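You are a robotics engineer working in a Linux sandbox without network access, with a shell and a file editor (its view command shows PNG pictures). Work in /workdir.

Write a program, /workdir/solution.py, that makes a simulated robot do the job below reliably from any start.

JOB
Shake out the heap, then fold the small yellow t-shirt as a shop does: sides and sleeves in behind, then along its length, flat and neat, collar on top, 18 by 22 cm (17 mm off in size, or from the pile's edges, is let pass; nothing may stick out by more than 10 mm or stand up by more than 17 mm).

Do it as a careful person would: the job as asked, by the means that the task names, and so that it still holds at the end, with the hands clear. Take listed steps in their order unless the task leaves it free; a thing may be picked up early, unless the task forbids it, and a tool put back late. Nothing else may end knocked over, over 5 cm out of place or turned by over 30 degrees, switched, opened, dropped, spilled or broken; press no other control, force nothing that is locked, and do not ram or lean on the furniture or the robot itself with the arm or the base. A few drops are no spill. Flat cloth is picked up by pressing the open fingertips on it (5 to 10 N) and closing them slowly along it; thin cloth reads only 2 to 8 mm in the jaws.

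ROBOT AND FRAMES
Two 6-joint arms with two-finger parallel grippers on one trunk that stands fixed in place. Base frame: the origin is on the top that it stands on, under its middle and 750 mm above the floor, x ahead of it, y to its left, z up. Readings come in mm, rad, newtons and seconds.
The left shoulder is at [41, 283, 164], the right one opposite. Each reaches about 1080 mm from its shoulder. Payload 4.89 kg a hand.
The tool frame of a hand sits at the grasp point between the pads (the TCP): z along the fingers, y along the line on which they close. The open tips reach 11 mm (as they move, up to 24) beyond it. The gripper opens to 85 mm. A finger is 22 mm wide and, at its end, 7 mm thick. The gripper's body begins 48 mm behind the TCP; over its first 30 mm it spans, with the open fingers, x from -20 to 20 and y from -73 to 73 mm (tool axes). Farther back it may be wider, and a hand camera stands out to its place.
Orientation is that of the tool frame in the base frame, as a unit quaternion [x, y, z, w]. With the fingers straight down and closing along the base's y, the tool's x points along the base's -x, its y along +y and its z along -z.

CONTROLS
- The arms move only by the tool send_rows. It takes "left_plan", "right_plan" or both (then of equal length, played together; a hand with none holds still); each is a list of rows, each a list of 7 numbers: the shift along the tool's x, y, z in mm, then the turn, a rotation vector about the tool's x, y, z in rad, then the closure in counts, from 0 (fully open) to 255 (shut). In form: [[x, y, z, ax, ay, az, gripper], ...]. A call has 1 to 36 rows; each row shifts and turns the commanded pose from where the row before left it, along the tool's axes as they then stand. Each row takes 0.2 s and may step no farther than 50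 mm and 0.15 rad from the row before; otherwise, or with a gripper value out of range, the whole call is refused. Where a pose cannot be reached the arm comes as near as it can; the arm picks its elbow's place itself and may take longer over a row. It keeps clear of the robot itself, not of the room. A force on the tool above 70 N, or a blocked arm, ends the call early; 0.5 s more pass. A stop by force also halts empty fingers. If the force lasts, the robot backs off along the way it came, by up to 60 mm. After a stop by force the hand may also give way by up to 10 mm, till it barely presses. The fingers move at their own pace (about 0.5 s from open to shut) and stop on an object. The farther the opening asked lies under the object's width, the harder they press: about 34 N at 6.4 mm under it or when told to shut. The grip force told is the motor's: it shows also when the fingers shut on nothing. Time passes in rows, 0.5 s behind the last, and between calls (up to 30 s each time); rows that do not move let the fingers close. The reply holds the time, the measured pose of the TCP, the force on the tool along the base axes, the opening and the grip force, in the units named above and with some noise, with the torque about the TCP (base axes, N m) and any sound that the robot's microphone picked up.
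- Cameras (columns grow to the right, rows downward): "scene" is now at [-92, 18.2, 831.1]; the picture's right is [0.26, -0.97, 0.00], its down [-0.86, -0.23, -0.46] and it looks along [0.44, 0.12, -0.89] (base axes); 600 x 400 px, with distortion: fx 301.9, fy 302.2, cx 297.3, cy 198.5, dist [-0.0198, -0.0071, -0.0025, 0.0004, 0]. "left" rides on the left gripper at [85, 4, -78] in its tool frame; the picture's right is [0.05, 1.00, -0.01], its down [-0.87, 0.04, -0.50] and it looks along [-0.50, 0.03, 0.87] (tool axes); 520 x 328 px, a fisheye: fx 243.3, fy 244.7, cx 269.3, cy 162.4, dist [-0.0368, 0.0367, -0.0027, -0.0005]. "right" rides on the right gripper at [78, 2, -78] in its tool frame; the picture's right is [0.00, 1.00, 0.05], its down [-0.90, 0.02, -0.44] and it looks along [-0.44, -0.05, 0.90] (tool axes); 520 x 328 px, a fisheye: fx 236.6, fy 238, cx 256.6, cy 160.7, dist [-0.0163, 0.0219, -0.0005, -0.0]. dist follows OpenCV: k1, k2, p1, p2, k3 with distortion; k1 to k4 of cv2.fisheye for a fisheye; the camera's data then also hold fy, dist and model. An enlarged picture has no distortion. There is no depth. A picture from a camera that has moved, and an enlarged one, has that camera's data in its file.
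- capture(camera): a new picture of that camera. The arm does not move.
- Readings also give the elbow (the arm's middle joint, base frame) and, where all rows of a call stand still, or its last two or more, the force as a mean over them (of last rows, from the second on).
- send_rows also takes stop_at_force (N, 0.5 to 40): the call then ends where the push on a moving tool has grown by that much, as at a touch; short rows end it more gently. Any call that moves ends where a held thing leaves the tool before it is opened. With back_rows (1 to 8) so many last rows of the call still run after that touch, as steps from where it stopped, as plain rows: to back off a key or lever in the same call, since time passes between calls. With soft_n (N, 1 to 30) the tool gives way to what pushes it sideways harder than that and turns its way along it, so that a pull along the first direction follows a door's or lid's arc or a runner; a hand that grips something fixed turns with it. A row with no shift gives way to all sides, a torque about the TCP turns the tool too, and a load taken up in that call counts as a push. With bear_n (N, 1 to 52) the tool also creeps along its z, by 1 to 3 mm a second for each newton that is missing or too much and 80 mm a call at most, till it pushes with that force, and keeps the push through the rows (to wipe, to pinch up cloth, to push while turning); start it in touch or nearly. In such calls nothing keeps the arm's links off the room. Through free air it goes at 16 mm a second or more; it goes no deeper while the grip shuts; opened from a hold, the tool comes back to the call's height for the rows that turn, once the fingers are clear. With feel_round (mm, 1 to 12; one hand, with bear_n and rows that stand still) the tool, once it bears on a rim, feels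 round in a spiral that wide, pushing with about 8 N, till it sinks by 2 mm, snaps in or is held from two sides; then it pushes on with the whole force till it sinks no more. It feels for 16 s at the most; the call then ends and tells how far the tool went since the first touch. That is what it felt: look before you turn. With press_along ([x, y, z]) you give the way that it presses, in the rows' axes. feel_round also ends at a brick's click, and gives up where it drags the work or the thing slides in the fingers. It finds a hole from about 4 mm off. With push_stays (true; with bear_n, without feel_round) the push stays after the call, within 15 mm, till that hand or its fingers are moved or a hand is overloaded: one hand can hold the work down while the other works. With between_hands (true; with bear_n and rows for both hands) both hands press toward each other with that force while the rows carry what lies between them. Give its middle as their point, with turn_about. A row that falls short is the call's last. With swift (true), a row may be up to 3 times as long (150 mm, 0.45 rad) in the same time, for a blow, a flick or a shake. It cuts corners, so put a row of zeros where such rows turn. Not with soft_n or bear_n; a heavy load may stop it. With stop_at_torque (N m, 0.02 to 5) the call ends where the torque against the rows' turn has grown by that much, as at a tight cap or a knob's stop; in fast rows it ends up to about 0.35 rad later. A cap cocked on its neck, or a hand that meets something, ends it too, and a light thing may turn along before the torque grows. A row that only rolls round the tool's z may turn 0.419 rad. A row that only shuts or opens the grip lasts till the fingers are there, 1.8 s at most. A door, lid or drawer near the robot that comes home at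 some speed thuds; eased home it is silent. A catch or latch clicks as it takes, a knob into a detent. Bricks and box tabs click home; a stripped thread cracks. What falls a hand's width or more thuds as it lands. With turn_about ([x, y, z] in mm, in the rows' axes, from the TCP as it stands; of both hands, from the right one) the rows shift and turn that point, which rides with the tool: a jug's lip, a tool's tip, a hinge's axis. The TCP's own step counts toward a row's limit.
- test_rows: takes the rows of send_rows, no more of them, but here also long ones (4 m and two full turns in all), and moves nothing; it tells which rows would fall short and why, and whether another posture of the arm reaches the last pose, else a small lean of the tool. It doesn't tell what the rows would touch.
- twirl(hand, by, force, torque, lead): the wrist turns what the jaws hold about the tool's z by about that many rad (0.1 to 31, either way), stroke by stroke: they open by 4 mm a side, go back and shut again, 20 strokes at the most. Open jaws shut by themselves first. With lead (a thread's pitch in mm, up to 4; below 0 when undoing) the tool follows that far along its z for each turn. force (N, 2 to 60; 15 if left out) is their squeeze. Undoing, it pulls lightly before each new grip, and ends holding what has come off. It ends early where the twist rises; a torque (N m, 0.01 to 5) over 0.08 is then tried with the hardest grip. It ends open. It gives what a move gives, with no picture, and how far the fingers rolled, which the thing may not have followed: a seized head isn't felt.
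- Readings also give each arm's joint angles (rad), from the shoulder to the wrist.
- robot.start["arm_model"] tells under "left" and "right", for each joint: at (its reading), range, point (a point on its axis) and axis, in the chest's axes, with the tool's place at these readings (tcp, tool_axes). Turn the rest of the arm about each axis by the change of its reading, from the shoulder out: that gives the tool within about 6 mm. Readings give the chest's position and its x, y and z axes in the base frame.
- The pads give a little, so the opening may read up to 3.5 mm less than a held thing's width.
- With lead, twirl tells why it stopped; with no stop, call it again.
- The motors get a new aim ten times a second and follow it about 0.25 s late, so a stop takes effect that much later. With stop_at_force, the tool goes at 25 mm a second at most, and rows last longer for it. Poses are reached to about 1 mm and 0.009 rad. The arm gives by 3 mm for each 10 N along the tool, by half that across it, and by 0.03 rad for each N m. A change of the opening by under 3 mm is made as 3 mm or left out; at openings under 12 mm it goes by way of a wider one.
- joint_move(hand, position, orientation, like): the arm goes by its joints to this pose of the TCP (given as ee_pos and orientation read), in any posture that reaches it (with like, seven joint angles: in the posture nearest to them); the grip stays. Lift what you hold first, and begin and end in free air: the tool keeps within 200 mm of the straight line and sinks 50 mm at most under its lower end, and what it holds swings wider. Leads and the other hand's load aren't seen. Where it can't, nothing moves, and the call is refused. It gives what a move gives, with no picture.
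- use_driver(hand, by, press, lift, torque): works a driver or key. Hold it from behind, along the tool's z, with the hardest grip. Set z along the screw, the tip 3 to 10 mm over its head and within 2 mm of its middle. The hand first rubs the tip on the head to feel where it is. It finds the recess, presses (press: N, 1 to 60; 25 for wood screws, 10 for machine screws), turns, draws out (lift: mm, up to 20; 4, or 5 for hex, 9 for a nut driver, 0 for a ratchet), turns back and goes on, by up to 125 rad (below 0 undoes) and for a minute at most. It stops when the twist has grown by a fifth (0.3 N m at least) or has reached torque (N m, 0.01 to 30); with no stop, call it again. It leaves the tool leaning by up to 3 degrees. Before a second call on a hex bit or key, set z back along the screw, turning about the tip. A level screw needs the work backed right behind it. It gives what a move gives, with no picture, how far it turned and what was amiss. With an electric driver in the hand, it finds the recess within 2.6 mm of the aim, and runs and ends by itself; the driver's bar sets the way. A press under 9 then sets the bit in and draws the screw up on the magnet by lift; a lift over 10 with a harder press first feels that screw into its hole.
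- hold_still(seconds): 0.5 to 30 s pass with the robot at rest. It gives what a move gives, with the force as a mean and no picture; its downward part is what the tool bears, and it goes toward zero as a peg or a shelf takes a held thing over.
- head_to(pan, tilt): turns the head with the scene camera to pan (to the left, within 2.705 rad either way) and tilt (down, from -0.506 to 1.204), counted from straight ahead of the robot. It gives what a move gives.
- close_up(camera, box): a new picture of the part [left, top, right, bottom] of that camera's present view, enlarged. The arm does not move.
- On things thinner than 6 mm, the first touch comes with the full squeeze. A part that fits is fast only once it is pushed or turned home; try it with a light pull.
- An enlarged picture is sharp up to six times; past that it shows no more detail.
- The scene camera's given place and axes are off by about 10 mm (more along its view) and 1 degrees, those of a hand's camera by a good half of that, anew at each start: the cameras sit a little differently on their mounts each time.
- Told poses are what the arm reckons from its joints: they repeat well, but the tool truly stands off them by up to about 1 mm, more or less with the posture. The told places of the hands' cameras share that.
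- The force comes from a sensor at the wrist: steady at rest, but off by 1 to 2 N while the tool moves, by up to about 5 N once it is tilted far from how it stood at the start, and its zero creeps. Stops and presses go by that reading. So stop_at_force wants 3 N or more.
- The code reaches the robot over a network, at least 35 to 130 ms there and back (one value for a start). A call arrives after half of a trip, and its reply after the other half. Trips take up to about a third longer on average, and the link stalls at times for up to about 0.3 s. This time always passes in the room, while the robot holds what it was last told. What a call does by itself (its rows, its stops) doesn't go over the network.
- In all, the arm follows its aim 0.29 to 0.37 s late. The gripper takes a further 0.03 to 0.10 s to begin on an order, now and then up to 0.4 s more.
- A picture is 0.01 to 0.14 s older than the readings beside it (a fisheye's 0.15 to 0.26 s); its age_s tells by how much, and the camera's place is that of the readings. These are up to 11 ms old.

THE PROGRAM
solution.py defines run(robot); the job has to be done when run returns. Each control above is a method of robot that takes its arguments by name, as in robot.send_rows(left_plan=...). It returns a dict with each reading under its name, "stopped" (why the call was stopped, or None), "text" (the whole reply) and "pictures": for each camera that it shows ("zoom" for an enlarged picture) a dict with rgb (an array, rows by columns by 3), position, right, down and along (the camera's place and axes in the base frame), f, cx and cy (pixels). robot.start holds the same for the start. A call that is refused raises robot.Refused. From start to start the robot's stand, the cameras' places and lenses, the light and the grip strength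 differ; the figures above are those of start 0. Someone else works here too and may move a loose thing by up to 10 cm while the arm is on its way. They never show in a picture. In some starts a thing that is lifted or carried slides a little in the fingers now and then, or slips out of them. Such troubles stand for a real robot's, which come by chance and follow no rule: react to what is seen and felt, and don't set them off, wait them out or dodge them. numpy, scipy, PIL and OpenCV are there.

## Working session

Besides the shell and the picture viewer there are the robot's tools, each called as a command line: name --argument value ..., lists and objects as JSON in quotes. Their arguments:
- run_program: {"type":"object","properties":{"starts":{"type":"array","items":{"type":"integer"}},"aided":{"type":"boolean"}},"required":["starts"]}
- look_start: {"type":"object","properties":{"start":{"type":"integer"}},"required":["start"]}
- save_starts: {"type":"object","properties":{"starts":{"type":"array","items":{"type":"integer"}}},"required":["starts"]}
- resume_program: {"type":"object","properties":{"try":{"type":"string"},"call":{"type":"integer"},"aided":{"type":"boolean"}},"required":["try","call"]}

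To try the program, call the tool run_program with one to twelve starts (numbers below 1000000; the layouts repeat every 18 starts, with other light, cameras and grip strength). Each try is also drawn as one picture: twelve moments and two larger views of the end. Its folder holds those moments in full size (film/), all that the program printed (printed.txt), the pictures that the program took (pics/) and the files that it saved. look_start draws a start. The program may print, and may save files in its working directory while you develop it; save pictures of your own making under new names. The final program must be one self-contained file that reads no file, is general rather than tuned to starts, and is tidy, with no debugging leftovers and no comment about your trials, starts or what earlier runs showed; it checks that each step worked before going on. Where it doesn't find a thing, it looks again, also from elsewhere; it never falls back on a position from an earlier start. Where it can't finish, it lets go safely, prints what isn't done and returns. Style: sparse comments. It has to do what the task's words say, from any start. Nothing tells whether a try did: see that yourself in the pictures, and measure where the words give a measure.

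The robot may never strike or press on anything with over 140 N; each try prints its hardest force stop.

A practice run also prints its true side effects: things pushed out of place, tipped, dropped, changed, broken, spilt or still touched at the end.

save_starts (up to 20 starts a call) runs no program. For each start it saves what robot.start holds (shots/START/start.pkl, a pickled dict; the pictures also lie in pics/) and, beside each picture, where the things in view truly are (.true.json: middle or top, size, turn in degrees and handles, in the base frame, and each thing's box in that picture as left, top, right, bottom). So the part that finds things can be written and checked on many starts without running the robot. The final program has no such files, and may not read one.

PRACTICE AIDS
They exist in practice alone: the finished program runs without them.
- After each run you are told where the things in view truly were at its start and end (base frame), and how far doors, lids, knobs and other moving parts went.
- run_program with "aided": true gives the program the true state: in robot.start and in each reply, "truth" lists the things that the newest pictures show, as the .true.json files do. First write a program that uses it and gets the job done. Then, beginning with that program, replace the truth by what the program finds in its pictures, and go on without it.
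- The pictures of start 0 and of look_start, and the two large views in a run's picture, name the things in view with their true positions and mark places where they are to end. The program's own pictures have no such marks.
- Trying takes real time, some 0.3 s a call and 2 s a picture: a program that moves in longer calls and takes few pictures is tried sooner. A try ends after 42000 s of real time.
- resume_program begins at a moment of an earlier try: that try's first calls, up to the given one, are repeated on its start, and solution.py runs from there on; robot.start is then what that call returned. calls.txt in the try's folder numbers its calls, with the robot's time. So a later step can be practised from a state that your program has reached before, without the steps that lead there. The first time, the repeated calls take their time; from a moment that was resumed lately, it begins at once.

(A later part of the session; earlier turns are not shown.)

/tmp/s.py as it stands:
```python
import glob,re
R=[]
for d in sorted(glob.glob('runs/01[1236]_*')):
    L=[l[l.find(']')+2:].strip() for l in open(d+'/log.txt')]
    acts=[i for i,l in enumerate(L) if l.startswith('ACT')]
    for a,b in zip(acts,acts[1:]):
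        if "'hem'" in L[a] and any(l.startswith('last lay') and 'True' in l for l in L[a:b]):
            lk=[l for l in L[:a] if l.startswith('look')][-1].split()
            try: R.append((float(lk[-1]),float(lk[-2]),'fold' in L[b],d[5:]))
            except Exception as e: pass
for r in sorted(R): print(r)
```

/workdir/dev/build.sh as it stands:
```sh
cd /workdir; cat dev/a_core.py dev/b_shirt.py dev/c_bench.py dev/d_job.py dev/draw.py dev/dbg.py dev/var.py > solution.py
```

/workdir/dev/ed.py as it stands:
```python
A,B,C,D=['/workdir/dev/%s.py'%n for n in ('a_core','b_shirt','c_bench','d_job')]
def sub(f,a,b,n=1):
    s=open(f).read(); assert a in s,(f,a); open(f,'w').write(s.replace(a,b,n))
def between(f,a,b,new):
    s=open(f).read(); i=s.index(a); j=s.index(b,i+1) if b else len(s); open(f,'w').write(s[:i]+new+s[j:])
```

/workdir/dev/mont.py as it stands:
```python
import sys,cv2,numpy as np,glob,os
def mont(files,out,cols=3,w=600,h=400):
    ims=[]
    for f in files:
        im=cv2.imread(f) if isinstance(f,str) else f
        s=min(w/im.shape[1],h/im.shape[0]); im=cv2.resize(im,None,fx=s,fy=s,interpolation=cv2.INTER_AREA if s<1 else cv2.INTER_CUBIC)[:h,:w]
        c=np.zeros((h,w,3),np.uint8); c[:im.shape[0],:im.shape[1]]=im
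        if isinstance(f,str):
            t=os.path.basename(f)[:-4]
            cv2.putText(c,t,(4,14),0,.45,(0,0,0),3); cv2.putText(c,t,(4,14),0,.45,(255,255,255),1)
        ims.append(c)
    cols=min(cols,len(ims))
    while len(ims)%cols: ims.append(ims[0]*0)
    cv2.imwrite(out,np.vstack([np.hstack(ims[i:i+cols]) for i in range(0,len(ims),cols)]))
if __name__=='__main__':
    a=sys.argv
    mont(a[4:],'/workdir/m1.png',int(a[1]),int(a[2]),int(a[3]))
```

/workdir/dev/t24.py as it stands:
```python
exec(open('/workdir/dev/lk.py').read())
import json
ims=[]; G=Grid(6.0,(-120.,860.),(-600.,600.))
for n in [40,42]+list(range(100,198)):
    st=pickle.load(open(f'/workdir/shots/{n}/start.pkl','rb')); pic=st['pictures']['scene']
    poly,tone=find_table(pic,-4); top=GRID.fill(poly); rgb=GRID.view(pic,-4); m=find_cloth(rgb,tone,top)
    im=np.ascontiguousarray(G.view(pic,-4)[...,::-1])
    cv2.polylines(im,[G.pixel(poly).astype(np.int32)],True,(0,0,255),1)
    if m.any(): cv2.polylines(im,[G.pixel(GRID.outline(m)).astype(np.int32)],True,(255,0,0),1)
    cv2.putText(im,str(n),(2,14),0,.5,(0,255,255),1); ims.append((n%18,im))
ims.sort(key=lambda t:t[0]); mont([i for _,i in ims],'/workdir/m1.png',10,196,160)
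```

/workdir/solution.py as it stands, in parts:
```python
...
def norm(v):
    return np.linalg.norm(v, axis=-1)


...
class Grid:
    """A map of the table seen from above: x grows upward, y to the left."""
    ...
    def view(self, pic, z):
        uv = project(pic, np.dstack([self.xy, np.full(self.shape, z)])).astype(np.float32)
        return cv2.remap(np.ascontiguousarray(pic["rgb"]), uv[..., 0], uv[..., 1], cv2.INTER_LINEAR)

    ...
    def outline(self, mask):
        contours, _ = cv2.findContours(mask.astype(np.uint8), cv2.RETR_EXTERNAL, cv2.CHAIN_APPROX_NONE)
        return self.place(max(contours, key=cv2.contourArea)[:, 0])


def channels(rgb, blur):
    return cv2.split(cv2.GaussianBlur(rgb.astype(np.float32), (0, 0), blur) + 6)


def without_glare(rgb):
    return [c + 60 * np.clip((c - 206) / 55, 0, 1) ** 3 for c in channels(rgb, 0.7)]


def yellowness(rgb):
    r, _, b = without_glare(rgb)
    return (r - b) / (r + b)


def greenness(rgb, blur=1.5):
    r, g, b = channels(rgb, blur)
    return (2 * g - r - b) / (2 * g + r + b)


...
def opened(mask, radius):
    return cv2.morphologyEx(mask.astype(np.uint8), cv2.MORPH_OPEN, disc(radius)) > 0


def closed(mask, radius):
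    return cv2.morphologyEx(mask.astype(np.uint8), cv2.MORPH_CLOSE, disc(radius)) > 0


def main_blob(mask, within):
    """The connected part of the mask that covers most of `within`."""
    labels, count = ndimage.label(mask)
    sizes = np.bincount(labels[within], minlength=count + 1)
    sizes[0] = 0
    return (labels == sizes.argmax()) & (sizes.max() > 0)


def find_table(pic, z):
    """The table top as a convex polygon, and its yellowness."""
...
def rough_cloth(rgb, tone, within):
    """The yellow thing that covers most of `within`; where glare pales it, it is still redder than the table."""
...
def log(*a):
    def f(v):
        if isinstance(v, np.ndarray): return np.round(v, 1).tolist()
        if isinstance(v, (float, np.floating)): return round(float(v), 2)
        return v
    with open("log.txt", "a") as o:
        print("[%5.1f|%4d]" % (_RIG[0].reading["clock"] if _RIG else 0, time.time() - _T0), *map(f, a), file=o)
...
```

```bash
cd /workdir && sed -n 330,640p dev/d_job.py; cat dev/draw.py dev/dbg.py dev/lk.py
```

```text
        self.bench, self.rig, self.folder = bench, bench.rig, folder
        self.last_spots = []
        self.history = []
        self.last_lays = {}
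        self.twisted = False
        self.misses = 0
        line = np.stack([np.arange(220.0, HANG_AT[0] + 60, 10), np.zeros(14)], 1)
        self.hang_place = line[np.minimum(bench.grid.sample(bench.free, line), 220).argmax()]

    def known_picks(self, fit):
        for (name, worth), side in itertools.product(PAIRS.items(), (1, -1)):
            spots = np.array([SPOTS[name[0]], SPOTS[name[1]]], float) * [(side, 1), (side * name[2], 1)]
            spots = np.array(sorted(spots, key=lambda spot: -fit.point(spot)[1]))
            points = np.array([fit.point(spot) for spot in spots])
            insets = [cv2.pointPolygonTest(PATTERN.astype(np.float32), tuple(spot), True) for spot in spots]
            if not all(map(fit.single, spots)) or np.abs(fit.sight.inside(points) - insets).max() > 25:
                continue
            shown = min(fit.shows(spot, 40) for spot in spots)
            worth += 1.5 * shown - 0.5 - fit.misfit / 300 - max(fit.misfit - 280, 0) / 100 * (fit.sight.cover < 0.6)
            worth -= max(fit.overhang(spots) - 35, 0) / 35
            if self.twisted and frees_hem(name):
                worth += 4
            grips = self.tip_grips(fit.sight, points, insets)
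            sign = 1 if perp(points[0] - points[1]) @ (fit.sight.middle - points[0]) > 0 else -1
            if name != FOLD_LINE:
                lays_outward = fit.face_up(spots) == (sign > 0)
                yield Pick(worth + 0.4 * lays_outward, name, grips, spots)
            elif fit.face_up(spots) and shown > 0.85 and fit.shows(HALF[HEM] * (side, 1), 80) > 0.8:
                sign = 1 if perp(points[0] - points[1]) @ (fit.sight.print - points[0]) > 0 else -1
                lay_worth, lay = self.last_lay(sign, bool(spots[0, 1] < spots[1, 1]))
                if lay:
                    yield Pick(worth + lay_worth / 40 - max(fit.misfit - 240, 0) / 40, name, grips, spots, sign, lay)

    def tip_grips(self, sight, tips, insets=(INSET, INSET)):
        spots = [sight.nearest(tip, inset + 4 * (self.misses % 4)) for tip, inset in zip(tips, insets)]
        along = spots[0] - (spots[1] if len(spots) == 2 else sight.middle)
        return [Grip.at_tip(sight, spot, angle_of(along)) for spot in spots]

    def tips(self, sight):
        """Corners that stick out of the outline, with how sharply they do."""
        ring = sight.ring
        sharp = ((2 * ring - np.roll(ring, 10, 0) - np.roll(ring, -10, 0)) * normals_of(ring, 10)).sum(1) / 2
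        peaks = np.flatnonzero((sharp == ndimage.maximum_filter1d(sharp, 17, mode="wrap")) & (sharp > 8))
        return [(ring[i], sharp[i], sight.normals[i]) for i in peaks
                if self.bench.grid.sample(self.bench.free, sight.nearest(ring[i], INSET)) > -30]

    def blind_picks(self, sight):
        tips = self.tips(sight)
        for (a, sharp_a, _), (b, sharp_b, _) in itertools.combinations(tips, 2):
            again = len(self.last_spots) == 2 and all(norm(np.array(self.last_spots) - p).min() < 80 for p in (a, b))
            if norm(a - b) > 390 and not again:
                yield Pick(0.3 + (norm(a - b) + 2 * (sharp_a + sharp_b)) / 2000, "ends", self.tip_grips(sight, [a, b]))
        for tip, sharp, outward in tips:
            hidden = max(outward @ unit(tip - self.bench.camera["position"][:2]) - 0.2, 0) * (sight.cover < 0.35)
            again = any(norm(tip - old) < 100 for old in self.last_spots)
            worth = (norm(tip - sight.middle) + 3 * sharp - 120 * hidden - 150 * again) / 2000
            yield Pick(worth, "tip", self.tip_grips(sight, [tip]))
        yield Pick(-3.0, "middle", [Grip(sight.nearest(sight.middle, 60), 0.0)])

    def staleness(self, name):
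        if name == "ends":
            return 0.3 * self.history[-2:].count(name)
        return 0.6 * self.history[-3:].count(name) * (name in PAIRS)

    def choose(self, sight, fit):
        picks = [*(self.known_picks(fit) if fit else ()), *self.blind_picks(sight)]
        picks.sort(key=lambda pick: self.staleness(pick.name) - pick.worth)
        log("holds", *["%.1f %s;" % (p.worth, p.name if p.spots is None else "-".join(map(str, p.name))) for p in picks[:5]])  #D
        for pick in picks:
            if all(self.bench.on_table(g.spot) for g in pick.grips):
                deals = either_way(pick.grips)[:1 if pick.lay else 2]
                held = self.bench.share_out(deals, lambda h, held: self.lift_ways(held, sight, pick.spots, pick.lay)[h], TILTS)[1]
                if held:
                    self.history.append(pick.name)
                    return pick, held
        raise Setback("no part of the shirt is in reach")

    def step(self, sight, fit):
        """Tells whether the shirt was laid on its front with one side folded in."""
        pick, held = self.choose(sight, fit)
        spots = pick.spots if pick.spots is None or next(iter(held)) == "left" else pick.spots[::-1]
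        self.last_spots = [g.spot for g in held.values()]
        show(sight, fit, self.last_spots, str(pick.name))  #D
        self.misses += 1
        self.bench.pinch(held, sight, by_touch=sight.cover < 0.55)
        self.misses = 0
        if pick.lay: snap(self.bench)  #D
        self.rig.go(self.lift_ways(held, sight, spots))
        self.bench.check_hold(held)
        hold = Hold.of(held, sight)
        if len(held) == 2:
            most = LONGEST if spots is None else norm(spots[0] - spots[1]) + 14
            log("span", hold.span, most)  #D
            hold.span = self.stretch(most)
            if hold.span < most - 50:
                spots = None
        self.shake(hold)
        if self.twisted and frees_hem(pick.name):
            self.shake(hold)
            self.twisted = False
        on_front = 0 if spots is None else 1 if self.front_in_sight() else -1
        folding = bool(pick.lay) and on_front == pick.sign
        if pick.lay: log("last lay", pick.sign, folding, *pick.lay[0], *pick.lay[-1])  #D
        self.rig.go(hold.ways(pick.lay if folding else self.plan_lay(hold, spots, -on_front)), 230)
        status("laid")  #D
        if folding: snap(self.bench)  #D
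        self.last_spots = [self.rig.pose[h][:2] for h in held]
        self.bench.check_hold(held)
        self.bench.let_go(held)
        return folding

    def hang_stage(self, hold, spots):
        height = hanging_shape(spots, hold.span)[:, 1].max() + 45
        return self.hang_place, self.bench.z + height, hold.angle, np.zeros(2)

    def lift_ways(self, held, sight, spots, lay=()):
        hold = Hold.of(held, sight)
        inward = sight.middle - np.mean([g.spot for g in held.values()], 0)
        if len(held) == 2:
            hold.span = max(hold.span - 15, 170) if spots is None else min(norm(spots[0] - spots[1]), hold.span + 10)
        ways = hold.ways([self.hang_stage(hold, spots), *lay])
        return {h: [moved(g.shut(self.bench.z + 150), 0.3 * inward)] + ways[h] for h, g in held.items()}

    def stretch(self, most):
        """Draws the hands apart, no farther than the cloth lets them; gives the span to go on with."""
        rig, taut = self.rig, None
        spare = most - (rig.pose["left"][1] - rig.pose["right"][1])
        if spare > 4:
            taut = rig.go({h: [moved(rig.pose[h], (0, SIDE[h] * spare / 2))] for h in HANDS}, 25, ramp=0, stop_at_force=3.2)
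        status("stretched")  #D
        self.bench.check_hold(HANDS)
        return rig.pose["left"][1] - rig.pose["right"][1] - 15 if taut else most

    def shake(self, hold):
        z = self.rig.pose[hold.hands[0]][2]
        swings = [(0, 0), (60, 0), (-60, 30), (70, -20), (-60, 30), (40, 0), (0, 0)]
        stages = [(self.hang_place + (ahead, 0), z + up, hold.angle, np.zeros(2)) for ahead, up in swings]
        stopped = self.rig.play(hold.ways(stages), swift=True)
        if stopped:
            raise Setback(stopped)
        self.bench.check_hold(hold.hands)

    def front_in_sight(self):
        """Whether the hanging shirt turns its print to the camera."""
        left, right = (self.rig.pose[h][:3] for h in HANDS)

        def sheet(inset, below):
            return np.array([left + share * (right - left) - down * UP
                             for share, down in ((inset, below), (1 - inset, below), (1 - inset, 330), (inset, 330))])

        pic = self.bench.enlarged(sheet(0, 0), 45)
        whole, middle = (cv2.fillConvexPoly(np.zeros(pic["rgb"].shape[:2], np.uint8), project(pic, corners).astype(np.int32), 1) > 0
                         for corners in (sheet(0, 0), sheet(0.2, 35)))
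        log("front", find_print(pic["rgb"], find_cloth(pic["rgb"], self.bench.tone, whole) & middle, 0).sum())  #D
        return find_print(pic["rgb"], find_cloth(pic["rgb"], self.bench.tone, whole) & middle, 25).any()

    def places(self, hold, shape, needed, signs):
        """Where the cloth could be drawn out, best first, as (worth, the hands' middle at the end, their line, travel).

        The points `needed` must come to lie in the open; `signs` gives the cost of going either way from the hands' line.
        """
        bench, two = self.bench, len(hold.hands) == 2
        drop = shape[:, 1].max() + DRAG
        hang = np.linspace((shape[:, 0].min(), drop), (shape[:, 0].max(), drop), 12)
        middles = bench.grid.xy[::8, ::8][bench.free[::8, ::8] > 70]
        middles = middles[norm(middles - HANG_AT) < 300]
        options = []
        for turn in np.radians(np.arange(-80, 81, 8) if two else np.arange(-180, 180, 15)):
            for sign, cost in signs.items():
                line = heading(hold.angle + turn)
                travel = sign * perp(line)
                axes = np.array([line, -travel])
                ends = middles - shape.mean(0) @ axes

                def least(field, points):
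                    return bench.grid.sample(field, ends[:, None] + points @ axes).min(1)

                clear = np.min([least(bench.free, spaced(needed, 35)), least(bench.clear, spaced(shape, 35)),
                                least(bench.free, spaced(shape, 35)) + 50, least(bench.clear, hang) - 10,
                                least(bench.brink, hang[3:-3]) + 90], 0)
                awkward = cost + (4 * abs(turn) if two else 25 * abs(travel[0]) + 2 * abs(turn))
                worth = np.minimum(clear, 35) - 0.04 * norm(middles - (330, 0)) - awkward
                order = np.argsort(-worth)
                options += [(worth[i], ends[i], hold.angle + turn, travel) for i in [*order[:8], *order[8:80:4]]]
        return sorted(options, key=lambda option: -option[0])

    def lay_stages(self, holds, spots, end, angle, travel):
        """The stages that draw the cloth out with one of the holds, and how far the hands lean at their end."""
        drop, hang = hanging_shape(spots, holds[0].span)[:, 1].max(), self.hang_stage(holds[0], spots)

        def stages(first, last):
            path = [(drop + DRAG, drop + 30, first), (drop + DRAG - 8, drop, first),
                    (0.5 * drop + 12, 0.5 * drop, 0.7 * first + 0.3 * last), (50, 32, last), (0, 11, last)]
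            return [(end - before * travel, self.bench.z + up, angle, -lean * travel) for before, up, lean in path]

        def fits(hold, start, way, finish=dict):
            return self.rig.room(finish(hold.ways(way)), {h: p for h, (p,) in hold.ways([start]).items()}) > 5

        firsts = [next((lean for lean in (0.0, 0.3, 0.6, 0.85) if fits(hold, hang, stages(lean, 0)[:2])), None) for hold in holds]
        for last in LEANS:
            for hold, first in zip(holds, firsts):
                if first is not None and fits(hold, hang, stages(first, last), with_retreat):
                    return stages(first, last), last
        return None, None

    def plan_lay(self, hold, spots, prefer):
        shape = needed = hanging_shape(spots, hold.span)
        if spots is not None:
            needed = hanging_shape(spots, hold.span, BODY)
        signs = {sign: 60 * (sign == -prefer) for sign in (-1, 1)[:len(hold.hands)]}
        for worth, *place in self.places(hold, shape, needed, signs):
            stages, _ = self.lay_stages([hold], spots, *place)
            if stages:
                log("lay", prefer, worth, *place)  #D
                VAR["planned"] = (worth, *place, _, None, None)  #D
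                return stages
        raise Setback("there is no room to lay the shirt out")

    def last_lay(self, sign, hem_left):
        if (sign, hem_left) not in self.last_lays:
            spots = np.array([SPOTS["hem"], SPOTS["yoke"]], float)[::1 if hem_left else -1]
            self.last_lays[sign, hem_left] = self.plan_last_lay(spots, sign)
        return self.last_lays[sign, hem_left]

    def plan_last_lay(self, spots, sign):
        """The worth and the stages of a lay after which the other folds can follow, if there is one."""
        holds = [Hold(dict(zip(HANDS, twists)), norm(spots[0] - spots[1]) + 10) for twists in itertools.product((-np.pi, 0), (0, -np.pi))]
        pattern = hanging(PATTERN, spots)
        lying = np.column_stack([pattern[:, 0], np.maximum(pattern[:, 1], -10)])
        best, weighed = (-70.0, None), []
        for worth, end, angle, travel in self.places(holds[0], lying, lying, {sign: 0}):
            if worth <= best[0] + 3 or len(weighed) > (25 if best[1] else 150):
                break
            if any(norm(np.r_[end, 200 * angle] - other) < 35 for other in weighed):
                continue
            stages, lean = self.lay_stages(holds, spots, end, angle, travel)
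            if stages and worth - 15 * (LEANS[0] - lean) > best[0]:
                weighed.append(np.r_[end, 200 * angle])
                frame = Frame.of(end + pattern @ np.array([heading(angle), -travel]))
                worth, ease = worth - 15 * (LEANS[0] - lean), np.inf
                for error in itertools.product((11, -11), repeat=2):
                    ease = min(ease, self.folder.ease(Frame(frame.to_table(error), frame.axis), -np.sign(travel @ frame.across)))
                    cost = np.interp(ease, (0, 1, 2.8), (150, 40, 0))
                    if worth - cost <= best[0]:
                        break
                else:
                    best = (worth - cost, stages)
                    VAR["planned"] = (worth, end, angle, travel, lean, frame.origin, frame.axis); VAR["ease"] = ease  #D
        log("plan", sign, *(VAR["planned"] + (VAR["ease"],) if best[1] else ["none"]))  #D
        return best


# ---------------------------------------------------------------- the job

MOST_ROUNDS = 90
MOST_SECONDS = 1800.0
UNDONE = ("the shirt is not laid out", "one side is not folded in", "the shirt is not folded along its length",
          "the folded shirt is not patted flat and checked")


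def run(robot):
    bench = Bench(robot)
    begin(robot, bench)  #D
    folder, spreader = Folder(bench), None
    folds, trouble = 0, None
    for _ in range(MOST_ROUNDS):
        spent = bench.rig.clock() / MOST_SECONDS
        if spent > 1 and folds == 0:
            break
        slack = np.interp(spent, (0.3, 0.8), (1.0, 1.5))
        try:
            if spreader is None:
                bench.survey()
                spreader = Spreader(bench, folder)
            sight = bench.look(THICKNESS[folds])
            fit = best_fit(sight, [None] + sight.creases()) if sight.cover > 0.48 else None
            log("look", folds, sight.cover, fit and fit.misfit)  #D
            if folder.tries >= len(DEEPER):
                folds = 0
            if folds == 3:
                folder.tries += 1
                packet = folder.flatten(sight)
                log("FLAWS", packet.flaws(2), packet.flaws(0))  #D
                if VAR["side"]: side_views(bench, packet.sight.middle)  #D
                if VAR["redo"]: VAR["redo"] = folds = 0; continue  #D
                if not packet.flaws(margin=2 if spent < 0.45 else 0) or spent > 0.8:
                    print("Not done:" if packet.flaws() else "Done:", ", ".join(packet.flaws() + [str(packet)]))
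                    return
                folds = 0
            elif folds == 2 and (frame := folder.strip(sight, slack)):
                folder.fold_length(sight, frame)
                folds = 3
            elif folds == 1 and (found := folder.half_folded(fit, slack)):
                folder.fold_side(sight, *found)
                folds = 2
            else:
                spreader.twisted |= folds == 1
                folds = folder.tries = 0
                folds = int(spreader.step(sight, fit))
        except (Setback, robot.Refused) as setback:
            trouble = setback
            log("SETBACK", trouble, [l for l in bench.rig.reading["text"].split("\n") if "reach" in l or "stop" in l])  #D
            bench.put_down()
    print("Not done:", UNDONE[folds], f"(last trouble: {trouble})" if trouble else "")

def draw(sight, fit=None, marks=(), text="", lines=()):
    g = sight.grid; K = 2
    im = cv2.resize(sight.rgb[..., ::-1], None, fx=K, fy=K, interpolation=cv2.INTER_CUBIC)
    px = lambda p: np.round((g.pixel(p) + 0.5) * K - 0.5).astype(np.int32)
    for p in px(sight.ring[::2]): cv2.circle(im, tuple(p.tolist()), 1, (255, 0, 0), -1)
    if fit is not None:
        pts, _, over = fit.edge()
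        for p, m, o in zip(px(pts), fit.matched, over): cv2.circle(im, tuple(p.tolist()), 2, (0, 120, 0) if m else (255, 0, 255) if o else (0, 0, 255), -1)
        for part, name in ((HEM, "H"), (CUFF_TOP, "C"), (NECK, "N")):
            for s in (1, -1): cv2.putText(im, name, tuple(px(fit.point(PATTERN[vertex(part, s)])).tolist()), 0, .7, (0, 0, 0), 2)
        text = "mis %.0f %s" % (fit.misfit, text)
    if sight.print is not None: cv2.circle(im, tuple(px(sight.print).tolist()), 14, (255, 255, 0), 2)
    for m in marks: cv2.drawMarker(im, tuple(px(m).tolist()), (0, 0, 200), cv2.MARKER_TILTED_CROSS, 18, 3)
    for l in lines: cv2.polylines(im, [px(np.array(l))], True, (255, 255, 255), 1)
    c = px((sight.ring.min(0) + sight.ring.max(0)) / 2); R = int(290 * K / g.cell)
    im = cv2.copyMakeBorder(im, R, R, R, R, cv2.BORDER_CONSTANT)[c[1]:c[1] + 2 * R, c[0]:c[0] + 2 * R].copy()
    t = "cov %.2f %s" % (sight.cover, text)
    cv2.putText(im, t, (4, im.shape[0] - 10), 0, .7, (0, 0, 0), 4); cv2.putText(im, t, (4, im.shape[0] - 10), 0, .7, (255, 255, 255), 2)
    return im

import time, pickle, traceback
_T0 = time.time()
_RIG = []
def log(*a):
    def f(v):
        if isinstance(v, np.ndarray): return np.round(v, 1).tolist()
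        if isinstance(v, (float, np.floating)): return round(float(v), 2)
        return v
    with open("log.txt", "a") as o:
        print("[%5.1f|%4d]" % (_RIG[0].reading["clock"] if _RIG else 0, time.time() - _T0), *map(f, a), file=o)
def status(tag):
    r = _RIG[0].reading
    log(tag, *["%s %s F%s w%s" % (h[0], r[h + "_ee_pos"], r[h + "_ft_force"], r[h + "_width"]) for h in HANDS], (r["stopped"] or "")[:40])
_N = [0, 0]
VAR = {}
def begin(robot, bench):
    _RIG.append(bench.rig)
    k = int(round(robot.start["pictures"]["scene"]["f"] * 10)) if "scene" in robot.start["pictures"] else 0
    VAR.update(variant(k)); log("variant", VAR)
def note_truth(reply):
    for t in [t for t in reply.get("truth", []) if "lies_open" in t][:1]:
        if True:
            log("truth", *[str(np.array(t[k]).astype(int).tolist()).replace(" ", "") for k in ("own_corners", "neck")], t["lies_open"], "top", t["top_z"], t["centre"], {k: v for k, v in t.items() if k not in ("own_corners", "neck", "lies_open", "top_z", "centre", "name", "corners")} or "")
def keep(bench, pic):
    _N[1] += 1
    pickle.dump(dict(pic=pic, wide=bench.camera, z=bench.z, tone=bench.tone, top=np.packbits(bench.top), corr=bench.correction), open("look%02d.pkl" % _N[1], "wb"))
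def show(sight, fit, marks, text, lines=()):
    _N[0] += 1; log("ACT", _N[0], text, *marks)
    cv2.imwrite("v%02d.jpg" % _N[0], draw(sight, fit, marks, text, lines))
def snap(bench):
    if VAR.get("snap"):
        for h in HANDS: bench.robot.capture(camera=h)
def keep_relief(bench, pics, middle):
    _N.append(0); pickle.dump(dict(pics=pics, z=bench.z, middle=middle, tone=bench.tone, look=_N[1]), open("relief%02d.pkl" % (len(_N) - 2), "wb"))
def draw_packet(p):
    K = 2; X, Y = np.meshgrid(np.arange(125, -125, -1 / K), np.arange(-140, 140, 1 / K))
    uv = p.sight.grid.pixel(p.frame.to_table(np.dstack([X, Y]))).astype(np.float32)
    im = cv2.remap(np.ascontiguousarray(p.sight.rgb[..., ::-1]), uv[..., 0], uv[..., 1], cv2.INTER_CUBIC)
    (a, b), (c, d) = p.edges
    cv2.rectangle(im, (int(K * (125 - a)), int(K * (140 - d))), (int(K * (125 + b)), int(K * (140 + c))), (255, 0, 0), 1)
    rel = cv2.applyColorMap(np.clip((cv2.remap(p.relief.astype(np.float32), uv[..., 0], uv[..., 1], 1) + 20) * 255 / 40, 0, 255).astype(np.uint8), cv2.COLORMAP_TURBO)
    text = "%.0fx%.0f (%.0fx%.0f) jut %.0f rise %.0f" % (*p.size, *p.bounds, p.jut, p.rise)
    cv2.putText(im, text, (4, im.shape[0] - 8), 0, .8, (0, 0, 0), 2)
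    return np.hstack([im, rel]), text
def show_packet(p):
    im, text = draw_packet(p); log("PACKET", text); cv2.imwrite("p%02d.jpg" % (len(_N) - 2), im)
def side_views(bench, middle):
    rig = bench.rig
    for h in HANDS:
        best = None
        for a in np.radians(np.arange(0, 360, 15)):
            d = heading(a); bearing = rig.arm[h].bearing(middle)
            p = pose(middle - 130 * d, bench.z + 140, bearing + wrap(a - bearing), 0.45 * d, 85)
            if rig.room(bench.with_idle({h: [moved(p, up=80), p]}), bench.rest) > 10:
                s = d @ (0.2, -SIDE[h])
                if not best or s > best[0]: best = (s, p)
        if best:
            rig.go(bench.with_idle({h: [moved(best[1], up=80), best[1]]}), TRAVEL)
            bench.robot.capture(camera=h); bench.park()
import sys,pickle,glob; sys.path.insert(0,'/workdir/dev')
from util import *
exec(open('/workdir/solution.py').read())
GRID=Grid(2.0,(-120.0,860.0),(-600.0,600.0))
def lk(run,n):
    d=pickle.load(open(f'/workdir/runs/{run}/look{n:02d}.pkl','rb')); d['top']=np.unpackbits(d['top'])[:GRID.shape[0]*GRID.shape[1]].reshape(GRID.shape)>0; return d
def upright(d,origin,axis,xs=(-280,280),ys=(-40,480),k=1.5,dz=3,grid=True):
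    axis=unit(axis); ac=-perp(axis)
    X,Y=np.meshgrid(np.arange(xs[0],xs[1],1/k),np.arange(ys[1],ys[0],-1/k))
    P=origin+X[...,None]*ac+Y[...,None]*axis
    uv=project(d['pic'],np.dstack([P,0*X+d['z']+dz])).astype(np.float32)
    im=cv2.remap(np.ascontiguousarray(d['pic']['rgb'][...,::-1]),uv[...,0],uv[...,1],cv2.INTER_CUBIC)
    if grid:
      for x in range(-250,251,50):
        for y in range(0,451,50): cv2.drawMarker(im,(int((x-xs[0])*k),int((ys[1]-y)*k)),(255,0,0) if x%100 or y%100 else (0,0,255),cv2.MARKER_CROSS,7,1)
    return im
def see(run,n,dz=3):
    d=lk(run,n); rgb=GRID.view(d['pic'],d['z']+dz); return d,Sight(GRID,rgb,find_cloth(GRID.view(d.get('wide',d['pic']),d['z']+dz),d['tone'],d['top'],rgb))
def upx(p,xs=(-280,280),ys=(-40,480),k=1.5): p=np.asarray(p,float); return np.round(np.stack([(p[...,0]-xs[0])*k,(ys[1]-p[...,1])*k],-1)).astype(np.int32)
```

```bash
cd /workdir && ls shots/141/pics && cat shots/141/pics/*scene.true.json | head -c 1500; echo; cat dev/util.py
```

```text
000_left.json
000_left.png
000_left.true.json
000_right.json
000_right.png
000_right.true.json
000_scene.json
000_scene.png
000_scene.true.json
{"time_s": 0.0, "things": [{"name": "small yellow t-shirt", "centre": [264.0, 61.0, 25.0], "corners": [[262.0, 182.0, -3.0], [209.0, 160.0, -3.0], [236.0, -63.0, 1.0], [320.0, -32.0, -5.0]], "top_z": 104.0, "own_corners": [[196.0, 101.0, -6.0], [261.0, 68.0, -6.0], [249.0, -48.0, -6.0], [262.0, 155.0, -6.0]], "lies_open": 0.2, "neck": [320.0, -5.0, -2.0], "box": [220, 186, 305, 248]}]}
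import json,glob,sys,os,cv2,numpy as np
sys.path.insert(0,'/workdir/dev')
from mont import mont
def load(p):
    d=json.load(open(p.replace('.png','.json')))
    for k in ('position','right','down','along'): d[k]=np.array(d[k])
    d['rgb']=cv2.imread(p)[...,::-1].copy(); return d
def pics(run,kind='zoom'): return sorted(glob.glob(f'/workdir/runs/{run}/pics/*{kind}.png'))
```

```bash
cd /workdir && cp solution.py dev/old/sol17b.py && python - <<'E'
exec(open('dev/ed.py').read())
between(A,'def find_table','def local_mean','''def find_table(pic, z):
    """The table top, greener and lighter than the floor, as a convex polygon; and its yellowness."""
    grid = Grid(4.0)
    rgb = grid.view(pic, z)
    green, yellow, seen = greenness(rgb), yellowness(rgb), rgb.any(2)
    light = np.log(channels(rgb, 1.5)[1])
    reach = norm(grid.xy)
    near = seen & (reach > 90) & (reach < 260)
    tone = np.median(yellow[near])
    cloth = yellow > tone + 0.16
    level = np.median(green[near & ~cloth])
    floor = np.percentile(green[seen & ~cloth & (grid.xy[..., 0] > 300)], 20)
    share = np.interp(light - np.median(light[near & ~cloth]), (-0.6, -0.1), (0.75, 0.5))
    top = (green > floor + share * (level - floor)) & seen & (yellow > tone - 0.1)
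    top = main_blob(opened(closed(opened(top | cloth, 2), 2), 9), near)
    return cv2.convexHull(grid.outline(top).astype(np.float32))[:, 0].astype(float), tone


''')
between(A,'def rough_cloth','def find_cloth','''def rough_cloth(rgb, tone, within):
    """The yellow thing that covers most of `within`; where glare pales it, it is still redder than the table."""
    r, g, b = without_glare(rgb)
    yellow = opened((yellowness(rgb) > tone + np.interp(r, (238, 280), (0.16, 0.1))) & (r > 30), 1)
    red, bare = np.log(r / g), within & ~yellow & rgb.any(2)
    pale = bare.any() and (r > 255) & (red > np.median(red[bare]) + 0.19)
    return main_blob(closed(opened(yellow | pale, 1), 2), within & yellow)


''')
E
sh dev/build.sh && python dev/t24.py
```

```text
(no output)
```

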